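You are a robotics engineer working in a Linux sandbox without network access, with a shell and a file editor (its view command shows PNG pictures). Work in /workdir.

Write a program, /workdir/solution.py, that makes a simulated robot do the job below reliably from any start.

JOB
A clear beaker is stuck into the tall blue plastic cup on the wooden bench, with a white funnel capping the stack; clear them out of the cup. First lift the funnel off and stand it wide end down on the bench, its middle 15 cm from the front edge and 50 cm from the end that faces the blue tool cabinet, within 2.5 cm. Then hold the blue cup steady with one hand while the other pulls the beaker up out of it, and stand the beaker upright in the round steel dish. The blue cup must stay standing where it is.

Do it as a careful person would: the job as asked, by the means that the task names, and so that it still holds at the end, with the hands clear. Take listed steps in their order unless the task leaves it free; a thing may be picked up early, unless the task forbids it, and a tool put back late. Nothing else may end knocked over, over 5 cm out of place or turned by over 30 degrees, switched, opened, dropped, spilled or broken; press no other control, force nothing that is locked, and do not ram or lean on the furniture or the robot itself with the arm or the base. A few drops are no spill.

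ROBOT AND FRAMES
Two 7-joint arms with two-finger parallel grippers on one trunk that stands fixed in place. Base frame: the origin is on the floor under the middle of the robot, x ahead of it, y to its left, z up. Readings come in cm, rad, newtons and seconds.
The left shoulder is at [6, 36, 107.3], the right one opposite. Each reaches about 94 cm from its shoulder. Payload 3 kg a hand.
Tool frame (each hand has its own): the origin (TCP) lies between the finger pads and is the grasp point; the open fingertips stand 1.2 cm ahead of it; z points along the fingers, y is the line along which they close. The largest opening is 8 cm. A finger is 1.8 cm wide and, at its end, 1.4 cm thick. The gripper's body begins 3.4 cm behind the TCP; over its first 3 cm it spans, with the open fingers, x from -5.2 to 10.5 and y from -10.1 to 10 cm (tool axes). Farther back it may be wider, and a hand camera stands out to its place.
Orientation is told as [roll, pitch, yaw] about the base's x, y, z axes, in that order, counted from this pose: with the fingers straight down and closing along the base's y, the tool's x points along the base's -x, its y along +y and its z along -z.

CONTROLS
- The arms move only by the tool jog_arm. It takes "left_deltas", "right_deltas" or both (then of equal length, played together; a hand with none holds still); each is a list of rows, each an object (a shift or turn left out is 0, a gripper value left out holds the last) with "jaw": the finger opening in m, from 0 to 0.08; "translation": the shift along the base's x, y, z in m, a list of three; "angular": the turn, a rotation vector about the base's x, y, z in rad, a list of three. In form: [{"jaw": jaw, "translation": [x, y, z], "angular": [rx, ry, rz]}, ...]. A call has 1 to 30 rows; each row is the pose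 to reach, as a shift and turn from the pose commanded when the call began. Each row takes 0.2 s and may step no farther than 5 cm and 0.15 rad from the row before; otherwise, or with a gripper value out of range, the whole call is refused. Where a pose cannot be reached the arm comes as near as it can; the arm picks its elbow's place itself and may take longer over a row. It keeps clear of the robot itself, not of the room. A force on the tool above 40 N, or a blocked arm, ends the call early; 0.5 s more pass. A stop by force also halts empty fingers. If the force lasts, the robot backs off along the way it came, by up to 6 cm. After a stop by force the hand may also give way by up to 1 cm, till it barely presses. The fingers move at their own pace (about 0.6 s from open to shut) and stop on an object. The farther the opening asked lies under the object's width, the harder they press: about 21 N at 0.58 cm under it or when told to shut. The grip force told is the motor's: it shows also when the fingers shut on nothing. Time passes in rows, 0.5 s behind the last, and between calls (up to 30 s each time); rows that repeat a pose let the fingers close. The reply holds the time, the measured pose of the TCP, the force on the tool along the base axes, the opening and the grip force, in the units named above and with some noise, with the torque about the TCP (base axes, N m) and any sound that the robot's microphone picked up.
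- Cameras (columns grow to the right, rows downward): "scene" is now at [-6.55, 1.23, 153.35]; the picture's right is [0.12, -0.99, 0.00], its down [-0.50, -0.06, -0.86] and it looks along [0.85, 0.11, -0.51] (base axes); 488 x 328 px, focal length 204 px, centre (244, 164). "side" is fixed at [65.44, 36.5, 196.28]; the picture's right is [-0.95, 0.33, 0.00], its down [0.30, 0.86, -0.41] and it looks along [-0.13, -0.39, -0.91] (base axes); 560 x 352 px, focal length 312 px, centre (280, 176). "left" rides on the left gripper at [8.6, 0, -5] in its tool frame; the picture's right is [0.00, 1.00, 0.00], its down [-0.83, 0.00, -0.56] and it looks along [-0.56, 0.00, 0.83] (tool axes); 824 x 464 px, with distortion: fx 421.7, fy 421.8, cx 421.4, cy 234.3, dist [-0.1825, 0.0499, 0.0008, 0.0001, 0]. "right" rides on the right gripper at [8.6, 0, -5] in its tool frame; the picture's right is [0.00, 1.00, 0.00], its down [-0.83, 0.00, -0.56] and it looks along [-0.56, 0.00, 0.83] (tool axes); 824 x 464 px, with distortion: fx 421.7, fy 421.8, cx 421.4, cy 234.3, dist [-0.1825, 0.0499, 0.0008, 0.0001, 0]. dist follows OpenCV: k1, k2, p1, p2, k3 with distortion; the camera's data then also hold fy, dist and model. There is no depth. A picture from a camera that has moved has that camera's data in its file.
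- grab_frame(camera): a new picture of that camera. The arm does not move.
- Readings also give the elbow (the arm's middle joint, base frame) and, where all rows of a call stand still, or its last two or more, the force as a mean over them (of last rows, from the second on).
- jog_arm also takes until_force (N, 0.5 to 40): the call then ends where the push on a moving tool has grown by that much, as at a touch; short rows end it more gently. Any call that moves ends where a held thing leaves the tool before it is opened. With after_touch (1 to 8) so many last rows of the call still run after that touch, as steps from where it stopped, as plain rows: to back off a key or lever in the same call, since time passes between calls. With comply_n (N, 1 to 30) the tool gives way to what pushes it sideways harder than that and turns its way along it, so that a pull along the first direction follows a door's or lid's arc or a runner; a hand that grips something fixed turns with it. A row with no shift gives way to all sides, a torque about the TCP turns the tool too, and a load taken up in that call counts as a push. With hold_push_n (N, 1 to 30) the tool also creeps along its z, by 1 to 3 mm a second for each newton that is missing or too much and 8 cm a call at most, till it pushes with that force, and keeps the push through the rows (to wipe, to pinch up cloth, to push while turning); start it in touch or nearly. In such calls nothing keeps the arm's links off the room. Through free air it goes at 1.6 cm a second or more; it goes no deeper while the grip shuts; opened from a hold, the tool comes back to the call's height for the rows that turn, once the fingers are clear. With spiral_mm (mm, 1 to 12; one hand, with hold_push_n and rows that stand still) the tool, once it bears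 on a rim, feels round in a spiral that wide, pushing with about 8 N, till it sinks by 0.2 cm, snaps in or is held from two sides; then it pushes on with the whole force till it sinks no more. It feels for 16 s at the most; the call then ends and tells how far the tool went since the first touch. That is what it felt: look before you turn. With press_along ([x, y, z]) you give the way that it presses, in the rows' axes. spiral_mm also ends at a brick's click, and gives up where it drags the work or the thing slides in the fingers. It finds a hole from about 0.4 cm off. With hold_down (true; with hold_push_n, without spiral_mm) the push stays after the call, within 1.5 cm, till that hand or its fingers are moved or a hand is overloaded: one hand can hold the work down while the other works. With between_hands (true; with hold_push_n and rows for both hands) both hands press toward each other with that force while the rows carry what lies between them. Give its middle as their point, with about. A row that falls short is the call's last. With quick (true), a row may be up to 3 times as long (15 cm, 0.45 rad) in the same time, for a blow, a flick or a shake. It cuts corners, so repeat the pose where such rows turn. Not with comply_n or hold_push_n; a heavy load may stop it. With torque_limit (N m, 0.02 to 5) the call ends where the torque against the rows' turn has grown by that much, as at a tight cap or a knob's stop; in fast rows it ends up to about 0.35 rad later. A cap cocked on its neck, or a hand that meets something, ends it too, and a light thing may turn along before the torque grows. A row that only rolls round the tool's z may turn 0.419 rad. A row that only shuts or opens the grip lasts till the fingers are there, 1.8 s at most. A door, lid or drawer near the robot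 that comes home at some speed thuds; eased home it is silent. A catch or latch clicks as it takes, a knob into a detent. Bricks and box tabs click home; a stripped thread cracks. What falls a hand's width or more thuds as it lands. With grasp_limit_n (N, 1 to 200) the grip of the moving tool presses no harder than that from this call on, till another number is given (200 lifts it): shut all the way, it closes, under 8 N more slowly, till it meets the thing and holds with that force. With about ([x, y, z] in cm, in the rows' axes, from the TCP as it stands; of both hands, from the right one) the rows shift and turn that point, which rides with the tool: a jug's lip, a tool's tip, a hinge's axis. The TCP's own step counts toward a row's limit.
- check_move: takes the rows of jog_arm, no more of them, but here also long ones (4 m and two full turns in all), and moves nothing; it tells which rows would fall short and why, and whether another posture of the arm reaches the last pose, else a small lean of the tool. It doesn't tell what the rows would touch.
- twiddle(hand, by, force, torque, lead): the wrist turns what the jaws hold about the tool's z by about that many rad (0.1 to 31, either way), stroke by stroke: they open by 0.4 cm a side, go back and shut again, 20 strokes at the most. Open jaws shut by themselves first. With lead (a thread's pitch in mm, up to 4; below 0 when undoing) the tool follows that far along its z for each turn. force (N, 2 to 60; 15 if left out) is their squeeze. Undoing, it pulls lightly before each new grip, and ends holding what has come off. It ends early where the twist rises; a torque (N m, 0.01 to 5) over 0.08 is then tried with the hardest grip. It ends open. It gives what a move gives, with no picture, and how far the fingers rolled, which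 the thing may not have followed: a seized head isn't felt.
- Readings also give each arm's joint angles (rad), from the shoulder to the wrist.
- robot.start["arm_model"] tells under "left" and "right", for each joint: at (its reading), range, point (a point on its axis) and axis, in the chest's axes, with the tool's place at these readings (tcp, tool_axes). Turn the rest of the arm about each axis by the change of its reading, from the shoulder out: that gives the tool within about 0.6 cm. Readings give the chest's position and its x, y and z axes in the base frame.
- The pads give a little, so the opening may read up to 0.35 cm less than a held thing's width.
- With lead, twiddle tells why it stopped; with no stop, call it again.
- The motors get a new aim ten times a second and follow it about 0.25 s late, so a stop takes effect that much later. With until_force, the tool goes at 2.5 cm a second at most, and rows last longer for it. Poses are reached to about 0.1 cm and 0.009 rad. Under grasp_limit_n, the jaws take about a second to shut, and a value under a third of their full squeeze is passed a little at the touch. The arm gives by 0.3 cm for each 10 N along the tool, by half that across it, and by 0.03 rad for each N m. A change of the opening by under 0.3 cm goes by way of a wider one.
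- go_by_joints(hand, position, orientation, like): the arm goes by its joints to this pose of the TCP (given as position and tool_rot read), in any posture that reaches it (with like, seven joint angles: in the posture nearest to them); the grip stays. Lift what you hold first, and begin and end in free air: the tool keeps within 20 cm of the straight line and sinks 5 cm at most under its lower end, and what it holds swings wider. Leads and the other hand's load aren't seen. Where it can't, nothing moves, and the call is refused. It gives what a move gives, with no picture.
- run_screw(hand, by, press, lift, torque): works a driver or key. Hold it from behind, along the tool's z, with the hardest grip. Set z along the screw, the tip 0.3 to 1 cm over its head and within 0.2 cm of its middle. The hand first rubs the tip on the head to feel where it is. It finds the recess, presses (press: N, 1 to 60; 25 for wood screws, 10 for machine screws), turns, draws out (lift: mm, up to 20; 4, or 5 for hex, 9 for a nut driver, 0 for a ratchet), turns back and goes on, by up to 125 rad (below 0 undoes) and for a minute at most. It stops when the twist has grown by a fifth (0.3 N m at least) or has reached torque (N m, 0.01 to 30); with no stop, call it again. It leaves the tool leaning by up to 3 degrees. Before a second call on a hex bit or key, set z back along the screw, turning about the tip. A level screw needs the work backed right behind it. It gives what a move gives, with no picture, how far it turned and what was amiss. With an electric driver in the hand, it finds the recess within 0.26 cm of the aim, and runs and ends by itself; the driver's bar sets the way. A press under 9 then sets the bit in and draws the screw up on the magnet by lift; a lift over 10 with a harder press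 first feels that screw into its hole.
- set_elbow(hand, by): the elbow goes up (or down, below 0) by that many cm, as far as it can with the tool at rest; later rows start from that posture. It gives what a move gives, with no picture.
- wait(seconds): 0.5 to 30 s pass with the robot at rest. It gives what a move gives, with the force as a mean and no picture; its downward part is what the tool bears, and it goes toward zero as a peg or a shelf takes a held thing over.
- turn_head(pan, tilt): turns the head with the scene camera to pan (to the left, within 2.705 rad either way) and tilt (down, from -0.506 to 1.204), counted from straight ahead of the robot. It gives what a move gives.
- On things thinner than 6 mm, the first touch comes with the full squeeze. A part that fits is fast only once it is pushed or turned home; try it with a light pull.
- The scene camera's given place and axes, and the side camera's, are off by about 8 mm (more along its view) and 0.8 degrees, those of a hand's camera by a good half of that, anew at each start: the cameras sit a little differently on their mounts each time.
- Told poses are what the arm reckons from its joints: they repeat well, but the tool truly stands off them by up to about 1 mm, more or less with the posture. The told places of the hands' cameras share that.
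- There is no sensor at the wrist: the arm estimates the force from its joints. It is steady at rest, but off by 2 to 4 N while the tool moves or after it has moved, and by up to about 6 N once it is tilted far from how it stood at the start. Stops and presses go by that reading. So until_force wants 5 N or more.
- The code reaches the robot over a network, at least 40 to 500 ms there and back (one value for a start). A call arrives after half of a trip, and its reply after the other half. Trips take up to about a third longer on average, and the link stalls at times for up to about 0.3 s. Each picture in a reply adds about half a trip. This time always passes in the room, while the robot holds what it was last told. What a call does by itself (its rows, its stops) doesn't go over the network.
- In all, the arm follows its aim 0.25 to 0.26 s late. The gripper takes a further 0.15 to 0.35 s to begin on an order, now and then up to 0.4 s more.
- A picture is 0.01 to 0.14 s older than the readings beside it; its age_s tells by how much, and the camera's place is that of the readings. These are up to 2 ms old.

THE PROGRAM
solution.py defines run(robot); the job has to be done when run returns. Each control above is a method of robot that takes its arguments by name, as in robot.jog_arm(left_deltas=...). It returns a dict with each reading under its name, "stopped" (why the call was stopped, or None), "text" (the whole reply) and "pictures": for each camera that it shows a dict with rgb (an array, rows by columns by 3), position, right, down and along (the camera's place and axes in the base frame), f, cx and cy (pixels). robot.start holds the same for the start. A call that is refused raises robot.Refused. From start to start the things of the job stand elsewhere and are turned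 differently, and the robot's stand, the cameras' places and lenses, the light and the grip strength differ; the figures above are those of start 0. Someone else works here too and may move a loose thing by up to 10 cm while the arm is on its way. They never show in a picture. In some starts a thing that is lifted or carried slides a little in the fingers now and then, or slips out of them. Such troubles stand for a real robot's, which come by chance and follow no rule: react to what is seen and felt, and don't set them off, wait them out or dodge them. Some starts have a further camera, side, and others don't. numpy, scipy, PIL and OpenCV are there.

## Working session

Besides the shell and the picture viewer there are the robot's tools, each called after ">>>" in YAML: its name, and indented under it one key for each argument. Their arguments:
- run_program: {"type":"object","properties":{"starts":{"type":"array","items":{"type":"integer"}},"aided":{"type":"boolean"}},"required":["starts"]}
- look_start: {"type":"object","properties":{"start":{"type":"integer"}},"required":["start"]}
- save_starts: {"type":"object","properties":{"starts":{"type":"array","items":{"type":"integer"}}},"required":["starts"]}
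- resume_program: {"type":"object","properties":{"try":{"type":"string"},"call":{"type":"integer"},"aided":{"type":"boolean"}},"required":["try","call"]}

Start 0 reads:
time_s: 0.0
left_position: [38.21, 14.99, 142.7]
left_tool_rot: [0.002, 0.002, -0.002]
left_contact_force: [0.0, 0.0, 0.0]
left_wrist_torque: [0.0, 0.0, 0.0]
left_gripper_width: 8.01
left_grasp_force: 0.0
left_joint angles: [0.339, -0.316, 0.166, 1.45, 0.056, 2.004, 0.52]
left_elbow: [3.59, 35.39, 139.9]
right_position: [37.14, -17.49, 143.85]
right_tool_rot: [0.0, 0.0, -0.002]
right_contact_force: [0.0, 0.0, 0.0]
right_wrist_torque: [0.0, 0.0, 0.0]
right_gripper_width: 8.01
right_grasp_force: 0.1
right_joint angles: [0.302, -0.356, 0.154, 1.45, 0.059, 2.042, 0.473]
right_elbow: [2.39, -35.79, 139.8]
chest position: [0.01, -0.0, 107.31]
chest axes: [[1.0, -0.0004, 0.0], [0.0004, 1.0, 0.0], [0.0, 0.0, 1.0]]
head pan, tilt: [0.124, 0.532]
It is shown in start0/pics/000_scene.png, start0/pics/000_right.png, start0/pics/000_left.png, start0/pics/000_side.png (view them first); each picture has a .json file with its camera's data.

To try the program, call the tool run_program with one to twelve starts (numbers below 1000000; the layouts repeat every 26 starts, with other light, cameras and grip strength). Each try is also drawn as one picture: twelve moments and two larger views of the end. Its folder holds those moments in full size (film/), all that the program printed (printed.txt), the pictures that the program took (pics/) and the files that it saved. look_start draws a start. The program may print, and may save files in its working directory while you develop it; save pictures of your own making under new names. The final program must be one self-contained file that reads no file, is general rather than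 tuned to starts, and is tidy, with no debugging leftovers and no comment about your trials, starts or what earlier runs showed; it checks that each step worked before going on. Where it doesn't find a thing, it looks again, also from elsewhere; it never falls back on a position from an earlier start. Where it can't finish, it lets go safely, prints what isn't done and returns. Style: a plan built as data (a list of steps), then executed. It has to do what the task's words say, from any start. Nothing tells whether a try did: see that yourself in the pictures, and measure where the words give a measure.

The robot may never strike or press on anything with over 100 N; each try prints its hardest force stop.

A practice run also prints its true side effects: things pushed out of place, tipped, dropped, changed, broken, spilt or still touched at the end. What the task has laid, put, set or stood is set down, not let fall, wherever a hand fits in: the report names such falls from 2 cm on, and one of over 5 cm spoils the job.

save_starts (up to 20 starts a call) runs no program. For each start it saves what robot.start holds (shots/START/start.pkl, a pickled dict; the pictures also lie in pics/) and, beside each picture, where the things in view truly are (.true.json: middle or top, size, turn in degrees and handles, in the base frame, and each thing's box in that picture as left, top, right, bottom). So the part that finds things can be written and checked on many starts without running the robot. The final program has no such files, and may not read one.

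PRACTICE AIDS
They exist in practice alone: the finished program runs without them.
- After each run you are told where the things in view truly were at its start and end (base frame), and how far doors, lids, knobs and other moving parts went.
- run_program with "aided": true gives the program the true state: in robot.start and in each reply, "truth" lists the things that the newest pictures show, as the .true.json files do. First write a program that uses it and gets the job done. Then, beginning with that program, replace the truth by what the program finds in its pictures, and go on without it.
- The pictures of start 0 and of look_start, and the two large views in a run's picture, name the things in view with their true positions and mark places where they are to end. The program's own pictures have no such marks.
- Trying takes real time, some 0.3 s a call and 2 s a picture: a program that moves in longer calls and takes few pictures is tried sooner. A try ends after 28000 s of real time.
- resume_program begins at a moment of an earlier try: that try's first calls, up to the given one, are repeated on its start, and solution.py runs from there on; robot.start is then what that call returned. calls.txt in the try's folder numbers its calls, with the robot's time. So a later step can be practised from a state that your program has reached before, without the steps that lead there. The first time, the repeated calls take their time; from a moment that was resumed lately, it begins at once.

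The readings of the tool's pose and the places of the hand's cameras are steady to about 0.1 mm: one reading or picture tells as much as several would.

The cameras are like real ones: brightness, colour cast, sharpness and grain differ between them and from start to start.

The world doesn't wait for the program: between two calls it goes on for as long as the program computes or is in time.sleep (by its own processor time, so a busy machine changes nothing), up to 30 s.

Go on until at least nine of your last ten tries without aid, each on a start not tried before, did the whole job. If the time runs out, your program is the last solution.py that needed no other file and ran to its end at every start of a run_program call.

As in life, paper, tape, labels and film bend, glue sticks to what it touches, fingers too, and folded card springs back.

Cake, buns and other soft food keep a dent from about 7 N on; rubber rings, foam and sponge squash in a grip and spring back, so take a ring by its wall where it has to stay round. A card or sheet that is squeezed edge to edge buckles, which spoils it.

```bash
cd /workdir; ls -laR . | head -50; cat start0/pics/*.json; nproc; free -g; python3 -c "import sys, numpy, scipy, cv2, PIL; print(sys.version, numpy.__version__, scipy.__version__, cv2.__version__, PIL.__version__)"; pip list 2>/dev/null
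```

```text
.:
total 16
drwxr-xr-x  4 agent agent 4096 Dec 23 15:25 .
drwxr-xr-x 22 root  root  4096 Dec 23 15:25 ..
drwxr-xr-x  2 agent agent 4096 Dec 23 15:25 pics
drwxr-xr-x  3 agent agent 4096 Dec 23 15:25 start0

./pics:
total 8
drwxr-xr-x 2 agent agent 4096 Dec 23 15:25 .
drwxr-xr-x 4 agent agent 4096 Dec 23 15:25 ..

./start0:
total 12
drwxr-xr-x 3 agent agent 4096 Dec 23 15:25 .
drwxr-xr-x 4 agent agent 4096 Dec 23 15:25 ..
drwxr-xr-x 2 agent agent 4096 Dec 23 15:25 pics

./start0/pics:
total 1364
drwxr-xr-x 2 agent agent   4096 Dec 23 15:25 .
drwxr-xr-x 3 agent agent   4096 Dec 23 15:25 ..
-rw-r--r-- 1 agent agent    269 Jan  1  1970 000_left.json
-rw-r--r-- 1 agent agent 423417 Jan  1  1970 000_left.png
-rw-r--r-- 1 agent agent    273 Jan  1  1970 000_right.json
-rw-r--r-- 1 agent agent 446957 Jan  1  1970 000_right.png
-rw-r--r-- 1 agent agent    194 Jan  1  1970 000_scene.json
-rw-r--r-- 1 agent agent 202351 Jan  1  1970 000_scene.png
-rw-r--r-- 1 agent agent    195 Jan  1  1970 000_side.json
-rw-r--r-- 1 agent agent 289134 Jan  1  1970 000_side.png
{"position": [29.62, 15.04, 147.76], "right": [0.0007, 1.0, 0.0005], "down": [0.8276, -0.0009, 0.5614], "along": [0.5614, -0.0, -0.8276], "f": 421.7, "cx": 421.4, "cy": 234.3, "fy": 421.8, "dist": [-0.1825, 0.0499, 0.0008, 0.0001, 0], "model": "radial", "age_s": 0.045}{"position": [28.58, -17.37, 148.86], "right": [0.0002, 1.0, -0.0009], "down": [0.8268, 0.0004, 0.5625], "along": [0.5625, -0.0009, -0.8268], "f": 421.7, "cx": 421.4, "cy": 234.3, "fy": 421.8, "dist": [-0.1825, 0.0499, 0.0008, 0.0001, 0], "model": "radial", "age_s": 0.042}{"position": [-6.55, 1.23, 153.35], "right": [0.1239, -0.9923, 0.0], "down": [-0.5042, -0.063, -0.8613], "along": [0.8547, 0.1067, -0.5081], "f": 203.5, "cx": 244.0, "cy": 164.0, "age_s":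 0.031}{"position": [65.44, 36.5, 196.28], "right": [-0.9454, 0.3258, 0.0], "down": [0.2967, 0.8609, -0.4134], "along": [-0.1347, -0.3908, -0.9106], "f": 312.3, "cx": 280.0, "cy": 176.0, "age_s": 0.024}2
               total        used        free      shared  buff/cache   available
Mem:               3           0           3           0           0           3
Swap:              0           0           0
3.13.15 (main, Aug  5 2026, 12:25:43) [GCC 15.3.0] 2.3.5 1.16.1 4.12.0 12.3.0
```

View /workdir/start0/pics/000_scene.png

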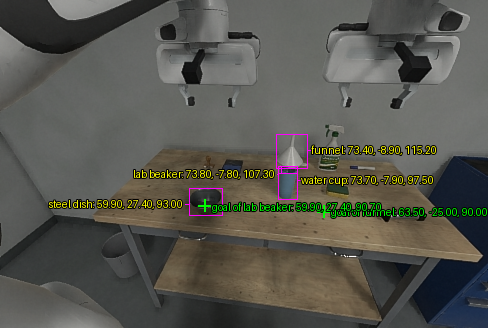

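View /workdir/start0/pics/000_right.png

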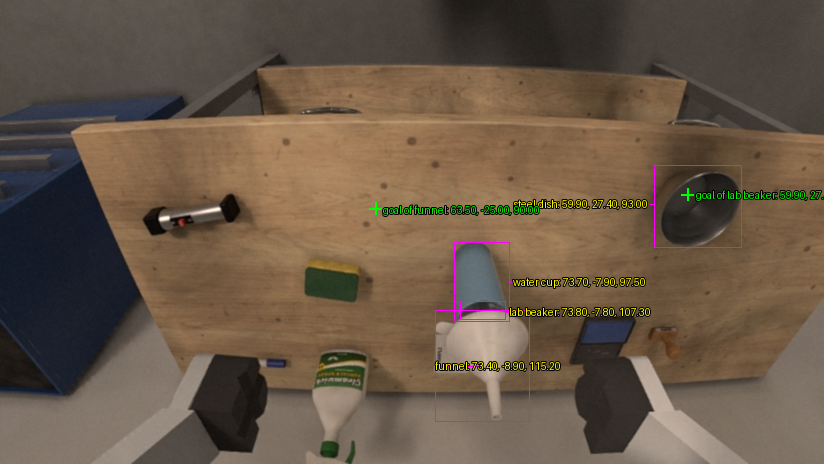

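View /workdir/start0/pics/000_left.png

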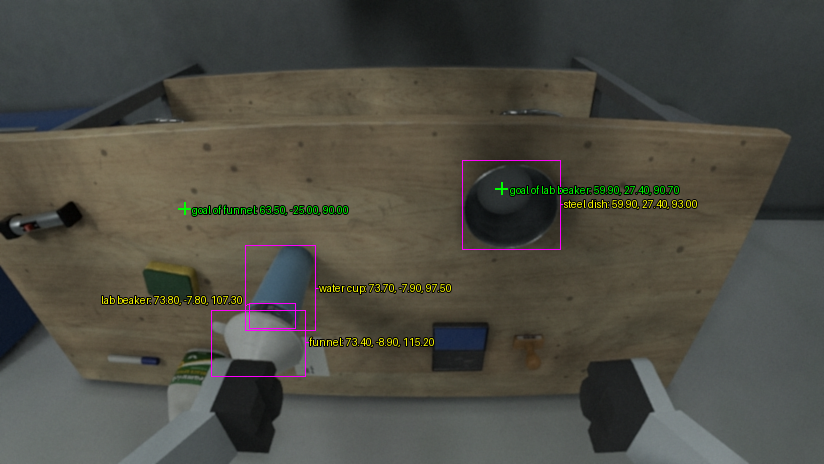

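View /workdir/start0/pics/000_side.png

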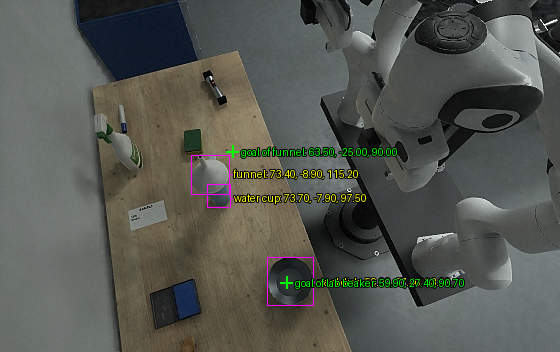

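>>> save_starts:
  starts: [0,1,2,3,4,5,6,7,8,9,10,11,12,13,14,15,16,17,18,19]

```text
shots/0: start.pkl, pics/000_scene.true.json, pics/000_right.true.json, pics/000_left.true.json, pics/000_side.true.json
shots/1: start.pkl, pics/000_scene.true.json, pics/000_right.true.json, pics/000_left.true.json, pics/000_side.true.json
shots/2: start.pkl, pics/000_scene.true.json, pics/000_right.true.json, pics/000_left.true.json, pics/000_side.true.json
shots/3: start.pkl, pics/000_scene.true.json, pics/000_right.true.json, pics/000_left.true.json, pics/000_side.true.json
shots/4: start.pkl, pics/000_scene.true.json, pics/000_right.true.json, pics/000_left.true.json, pics/000_side.true.json
shots/5: start.pkl, pics/000_scene.true.json, pics/000_right.true.json, pics/000_left.true.json, pics/000_side.true.json
shots/6: start.pkl, pics/000_scene.true.json, pics/000_right.true.json, pics/000_left.true.json, pics/000_side.true.json
shots/7: start.pkl, pics/000_scene.true.json, pics/000_right.true.json, pics/000_left.true.json, pics/000_side.true.json
shots/8: start.pkl, pics/000_scene.true.json, pics/000_right.true.json, pics/000_left.true.json, pics/000_side.true.json
shots/9: start.pkl, pics/000_scene.true.json, pics/000_right.true.json, pics/000_left.true.json, pics/000_side.true.json
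shots/10: start.pkl, pics/000_scene.true.json, pics/000_right.true.json, pics/000_left.true.json, pics/000_side.true.json
shots/11: start.pkl, pics/000_scene.true.json, pics/000_right.true.json, pics/000_left.true.json, pics/000_side.true.json
shots/12: start.pkl, pics/000_scene.true.json, pics/000_right.true.json, pics/000_left.true.json, pics/000_side.true.json
shots/13: start.pkl, pics/000_scene.true.json, pics/000_right.true.json, pics/000_left.true.json, pics/000_side.true.json
shots/14: start.pkl, pics/000_scene.true.json, pics/000_right.true.json, pics/000_left.true.json, pics/000_side.true.json
shots/15: start.pkl, pics/000_scene.true.json, pics/000_right.true.json, pics/000_left.true.json, pics/000_side.true.json
shots/16: start.pkl, pics/000_scene.true.json, pics/000_right.true.json, pics/000_left.true.json, pics/000_side.true.json
shots/17: start.pkl, pics/000_scene.true.json, pics/000_right.true.json, pics/000_left.true.json, pics/000_side.true.json
shots/18: start.pkl, pics/000_scene.true.json, pics/000_right.true.json, pics/000_left.true.json, pics/000_side.true.json
shots/19: start.pkl, pics/000_scene.true.json, pics/000_right.true.json, pics/000_left.true.json, pics/000_side.true.json
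```

>>> save_starts:
  starts: [20,21,22,23,24,25,26,27,28,29,30,31]

```text
shots/20: start.pkl, pics/000_scene.true.json, pics/000_right.true.json, pics/000_left.true.json, pics/000_side.true.json
shots/21: start.pkl, pics/000_scene.true.json, pics/000_right.true.json, pics/000_left.true.json, pics/000_side.true.json
shots/22: start.pkl, pics/000_scene.true.json, pics/000_right.true.json, pics/000_left.true.json, pics/000_side.true.json
shots/23: start.pkl, pics/000_scene.true.json, pics/000_right.true.json, pics/000_left.true.json, pics/000_side.true.json
shots/24: start.pkl, pics/000_scene.true.json, pics/000_right.true.json, pics/000_left.true.json, pics/000_side.true.json
shots/25: start.pkl, pics/000_scene.true.json, pics/000_right.true.json, pics/000_left.true.json, pics/000_side.true.json
shots/26: start.pkl, pics/000_scene.true.json, pics/000_right.true.json, pics/000_left.true.json, pics/000_side.true.json
shots/27: start.pkl, pics/000_scene.true.json, pics/000_right.true.json, pics/000_left.true.json, pics/000_side.true.json
shots/28: start.pkl, pics/000_scene.true.json, pics/000_right.true.json, pics/000_left.true.json, pics/000_side.true.json
shots/29: start.pkl, pics/000_scene.true.json, pics/000_right.true.json, pics/000_left.true.json, pics/000_side.true.json
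shots/30: start.pkl, pics/000_scene.true.json, pics/000_right.true.json, pics/000_left.true.json, pics/000_side.true.json
shots/31: start.pkl, pics/000_scene.true.json, pics/000_right.true.json, pics/000_left.true.json, pics/000_side.true.json
```

```bash
cd /workdir; ls shots/0 shots/0/pics; cat shots/0/pics/000_scene.true.json; echo; python3 -c "
import pickle
s=pickle.load(open('shots/0/start.pkl','rb'))
for k,v in s.items():
    if k=='pictures':
        for c,p in v.items(): print(c,{a:(b if a!='rgb' else (b.shape,b.dtype)) for a,b in p.items()})
    else: print(k,repr(v))
"
```

```text
shots/0:
pics
start.pkl

shots/0/pics:
000_left.json
000_left.png
000_left.true.json
000_right.json
000_right.png
000_right.true.json
000_scene.json
000_scene.png
000_scene.true.json
000_side.json
000_side.png
000_side.true.json
{"time_s": 0.0, "things": [{"name": "funnel", "centre": [73.4, -8.9, 115.2], "size": [13.5, 11.5, 12.5], "yaw": -110.0, "tilt": 2, "foot_top_z": [108.8, 121.6], "box": [276, 134, 307, 168]}, {"name": "side bench top", "top": [81.5, 0.0, 90.0], "size": [148.8, 63.8], "yaw": -90.0}, {"name": "water cup", "centre": [73.7, -7.9, 97.5], "size": [7.8, 7.6, 15.0], "yaw": -110.0, "tilt": 0, "foot_top_z": [90.0, 105.0], "box": [278, 166, 297, 199]}, {"name": "lab beaker", "centre": [73.8, -7.8, 107.3], "size": [7.5, 7.1, 9.5], "yaw": -110.0, "tilt": 0, "foot_top_z": [102.5, 112.0], "box": [281, 166, 297, 173]}, {"name": "steel dish", "centre": [59.9, 27.4, 93.0], "size": [14.0, 13.6, 6.0], "yaw": -77.0, "tilt": 0, "foot_top_z": [90.0, 96.0], "box": [189, 188, 222, 215]}]}
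stopped None
text 'time_s: 0.0\nleft_position: [38.21, 14.99, 142.7]\nleft_tool_rot: [0.002, 0.002, -0.002]\nleft_contact_force: [0.0, 0.0, 0.0]\nleft_wrist_torque: [0.0, 0.0, 0.0]\nleft_gripper_width: 8.01\nleft_grasp_force: 0.0\nleft_joint angles: [0.339, -0.316, 0.166, 1.45, 0.056, 2.004, 0.52]\nleft_elbow: [3.59, 35.39, 139.9]\nright_position: [37.14, -17.49, 143.85]\nright_tool_rot: [0.0, 0.0, -0.002]\nright_contact_force: [0.0, 0.0, 0.0]\nright_wrist_torque: [0.0, 0.0, 0.0]\nright_gripper_width: 8.01\nright_grasp_force: 0.1\nright_joint angles: [0.302, -0.356, 0.154, 1.45, 0.059, 2.042, 0.473]\nright_elbow: [2.39, -35.79, 139.8]\nchest position: [0.01, -0.0, 107.31]\nchest axes: [[1.0, -0.0004, 0.0], [0.0004, 1.0, 0.0], [0.0, 0.0, 1.0]]\nhead pan, tilt: [0.124, 0.532]'
time_s 0.0
left_position [38.21, 14.99, 142.7]
left_tool_rot [0.002, 0.002, -0.002]
left_contact_force [0.0, 0.0, 0.0]
left_wrist_torque [0.0, 0.0, 0.0]
left_gripper_width 8.01
left_grasp_force 0.0
left_joint angles [0.339, -0.316, 0.166, 1.45, 0.056, 2.004, 0.52]
left_elbow [3.59, 35.39, 139.9]
right_position [37.14, -17.49, 143.85]
right_tool_rot [0.0, 0.0, -0.002]
right_contact_force [0.0, 0.0, 0.0]
right_wrist_torque [0.0, 0.0, 0.0]
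right_gripper_width 8.01
right_grasp_force 0.1
right_joint angles [0.302, -0.356, 0.154, 1.45, 0.059, 2.042, 0.473]
right_elbow [2.39, -35.79, 139.8]
chest position [0.01, -0.0, 107.31]
chest axes [[1.0, -0.0004, 0.0], [0.0004, 1.0, 0.0], [0.0, 0.0, 1.0]]
head pan, tilt [0.124, 0.532]
scene {'position': array([ -6.55,   1.23, 153.35]), 'right': array([ 0.1239, -0.9923,  0.    ]), 'down': array([-0.5042, -0.063 , -0.8613]), 'along': array([ 0.8547,  0.1067, -0.5081]), 'f': 203.5, 'cx': 244.0, 'cy': 164.0, 'age_s': 0.031, 'rgb': ((328, 488, 3), dtype('uint8'))}
right {'position': array([ 28.58, -17.37, 148.86]), 'right': array([ 2.e-04,  1.e+00, -9.e-04]), 'down': array([8.268e-01, 4.000e-04, 5.625e-01]), 'along': array([ 0.5625, -0.0009, -0.8268]), 'f': 421.7, 'cx': 421.4, 'cy': 234.3, 'fy': 421.8, 'dist': array([-1.825e-01,  4.990e-02,  8.000e-04,  1.000e-04,  0.000e+00]), 'model': 'radial', 'age_s': 0.042, 'rgb': ((464, 824, 3), dtype('uint8'))}
left {'position': array([ 29.62,  15.04, 147.76]), 'right': array([7.e-04, 1.e+00, 5.e-04]), 'down': array([ 0.8276, -0.0009,  0.5614]), 'along': array([ 0.5614, -0.    , -0.8276]), 'f': 421.7, 'cx': 421.4, 'cy': 234.3, 'fy': 421.8, 'dist': array([-1.825e-01,  4.990e-02,  8.000e-04,  1.000e-04,  0.000e+00]), 'model': 'radial', 'age_s': 0.045, 'rgb': ((464, 824, 3), dtype('uint8'))}
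side {'position': array([ 65.44,  36.5 , 196.28]), 'right': array([-0.9454,  0.3258,  0.    ]), 'down': array([ 0.2967,  0.8609, -0.4134]), 'along': array([-0.1347, -0.3908, -0.9106]), 'f': 312.3, 'cx': 280.0, 'cy': 176.0, 'age_s': 0.024, 'rgb': ((352, 560, 3), dtype('uint8'))}
arm_model {'left': {'at': [0.33912, -0.3166, 0.16616, 1.45124, 0.05637, 2.00381, 0.51958], 'range': [[-2.86234, 2.86234], [-1.72788, 1.72788], [-2.86234, 2.86234], [0.10472, 3.03687], [-2.86234, 2.86234], [-0.57596, 3.12414], [-3.64774, 2.07694]], 'point': [[6.0, 36.0, 0.0], [6.0, 36.0, 0.0], [-3.28, 39.27, 30.03], [3.56, 35.41, 32.56], [30.59, 19.36, 56.1], [30.59, 19.36, 56.1], [38.22, 15.0, 45.39]], 'axis': [[0.0, 0.0, -1.0], [0.3326, 0.9431, 0.0], [0.2936, -0.1035, -0.9503], [0.4763, 0.8778, 0.0515], [-0.7879, 0.452, -0.4182], [0.4975, 0.8675, 0.0003], [0.0012, -0.0011, 1.0]], 'slides': [False, False, False, False, False, False, False], 'tcp': [38.2, 15.01, 35.39], 'tool_axes': [[-1.0, 0.0011, 0.0012], [0.0011, 1.0, 0.0011], [-0.0012, 0.0011, -1.0]]}, 'right': {'at': [0.30124, -0.35605, 0.15394, 1.45054, 0.05986, 2.04256, 0.47351], 'range': [[-2.86234, 2.86234], [-1.72788, 1.72788], [-2.86234, 2.86234], [0.10472, 3.03687], [-2.86234, 2.86234], [-0.57596, 3.12414], [-3.64774, 2.07694]], 'point': [[6.0, -36.0, 0.0], [6.0, -36.0, 0.0], [-4.52, -39.27, 29.62], [2.4, -35.79, 32.46], [29.3, -21.47, 57.25], [29.3, -21.47, 57.25], [37.13, -17.47, 46.55]], 'axis': [[0.0, 0.0, 1.0], [-0.2967, 0.955, 0.0], [-0.3329, -0.1034, 0.9373], [-0.4304, 0.901, -0.0535], [0.793, 0.4058, 0.4544], [-0.4554, 0.8903, -0.0002], [0.0001, -0.0002, -1.0]], 'slides': [False, False, False, False, False, False, False], 'tcp': [37.13, -17.47, 36.55], 'tool_axes': [[-1.0, 0.0006, -0.0001], [0.0006, 1.0, -0.0002], [0.0001, -0.0002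, -1.0]]}}
```

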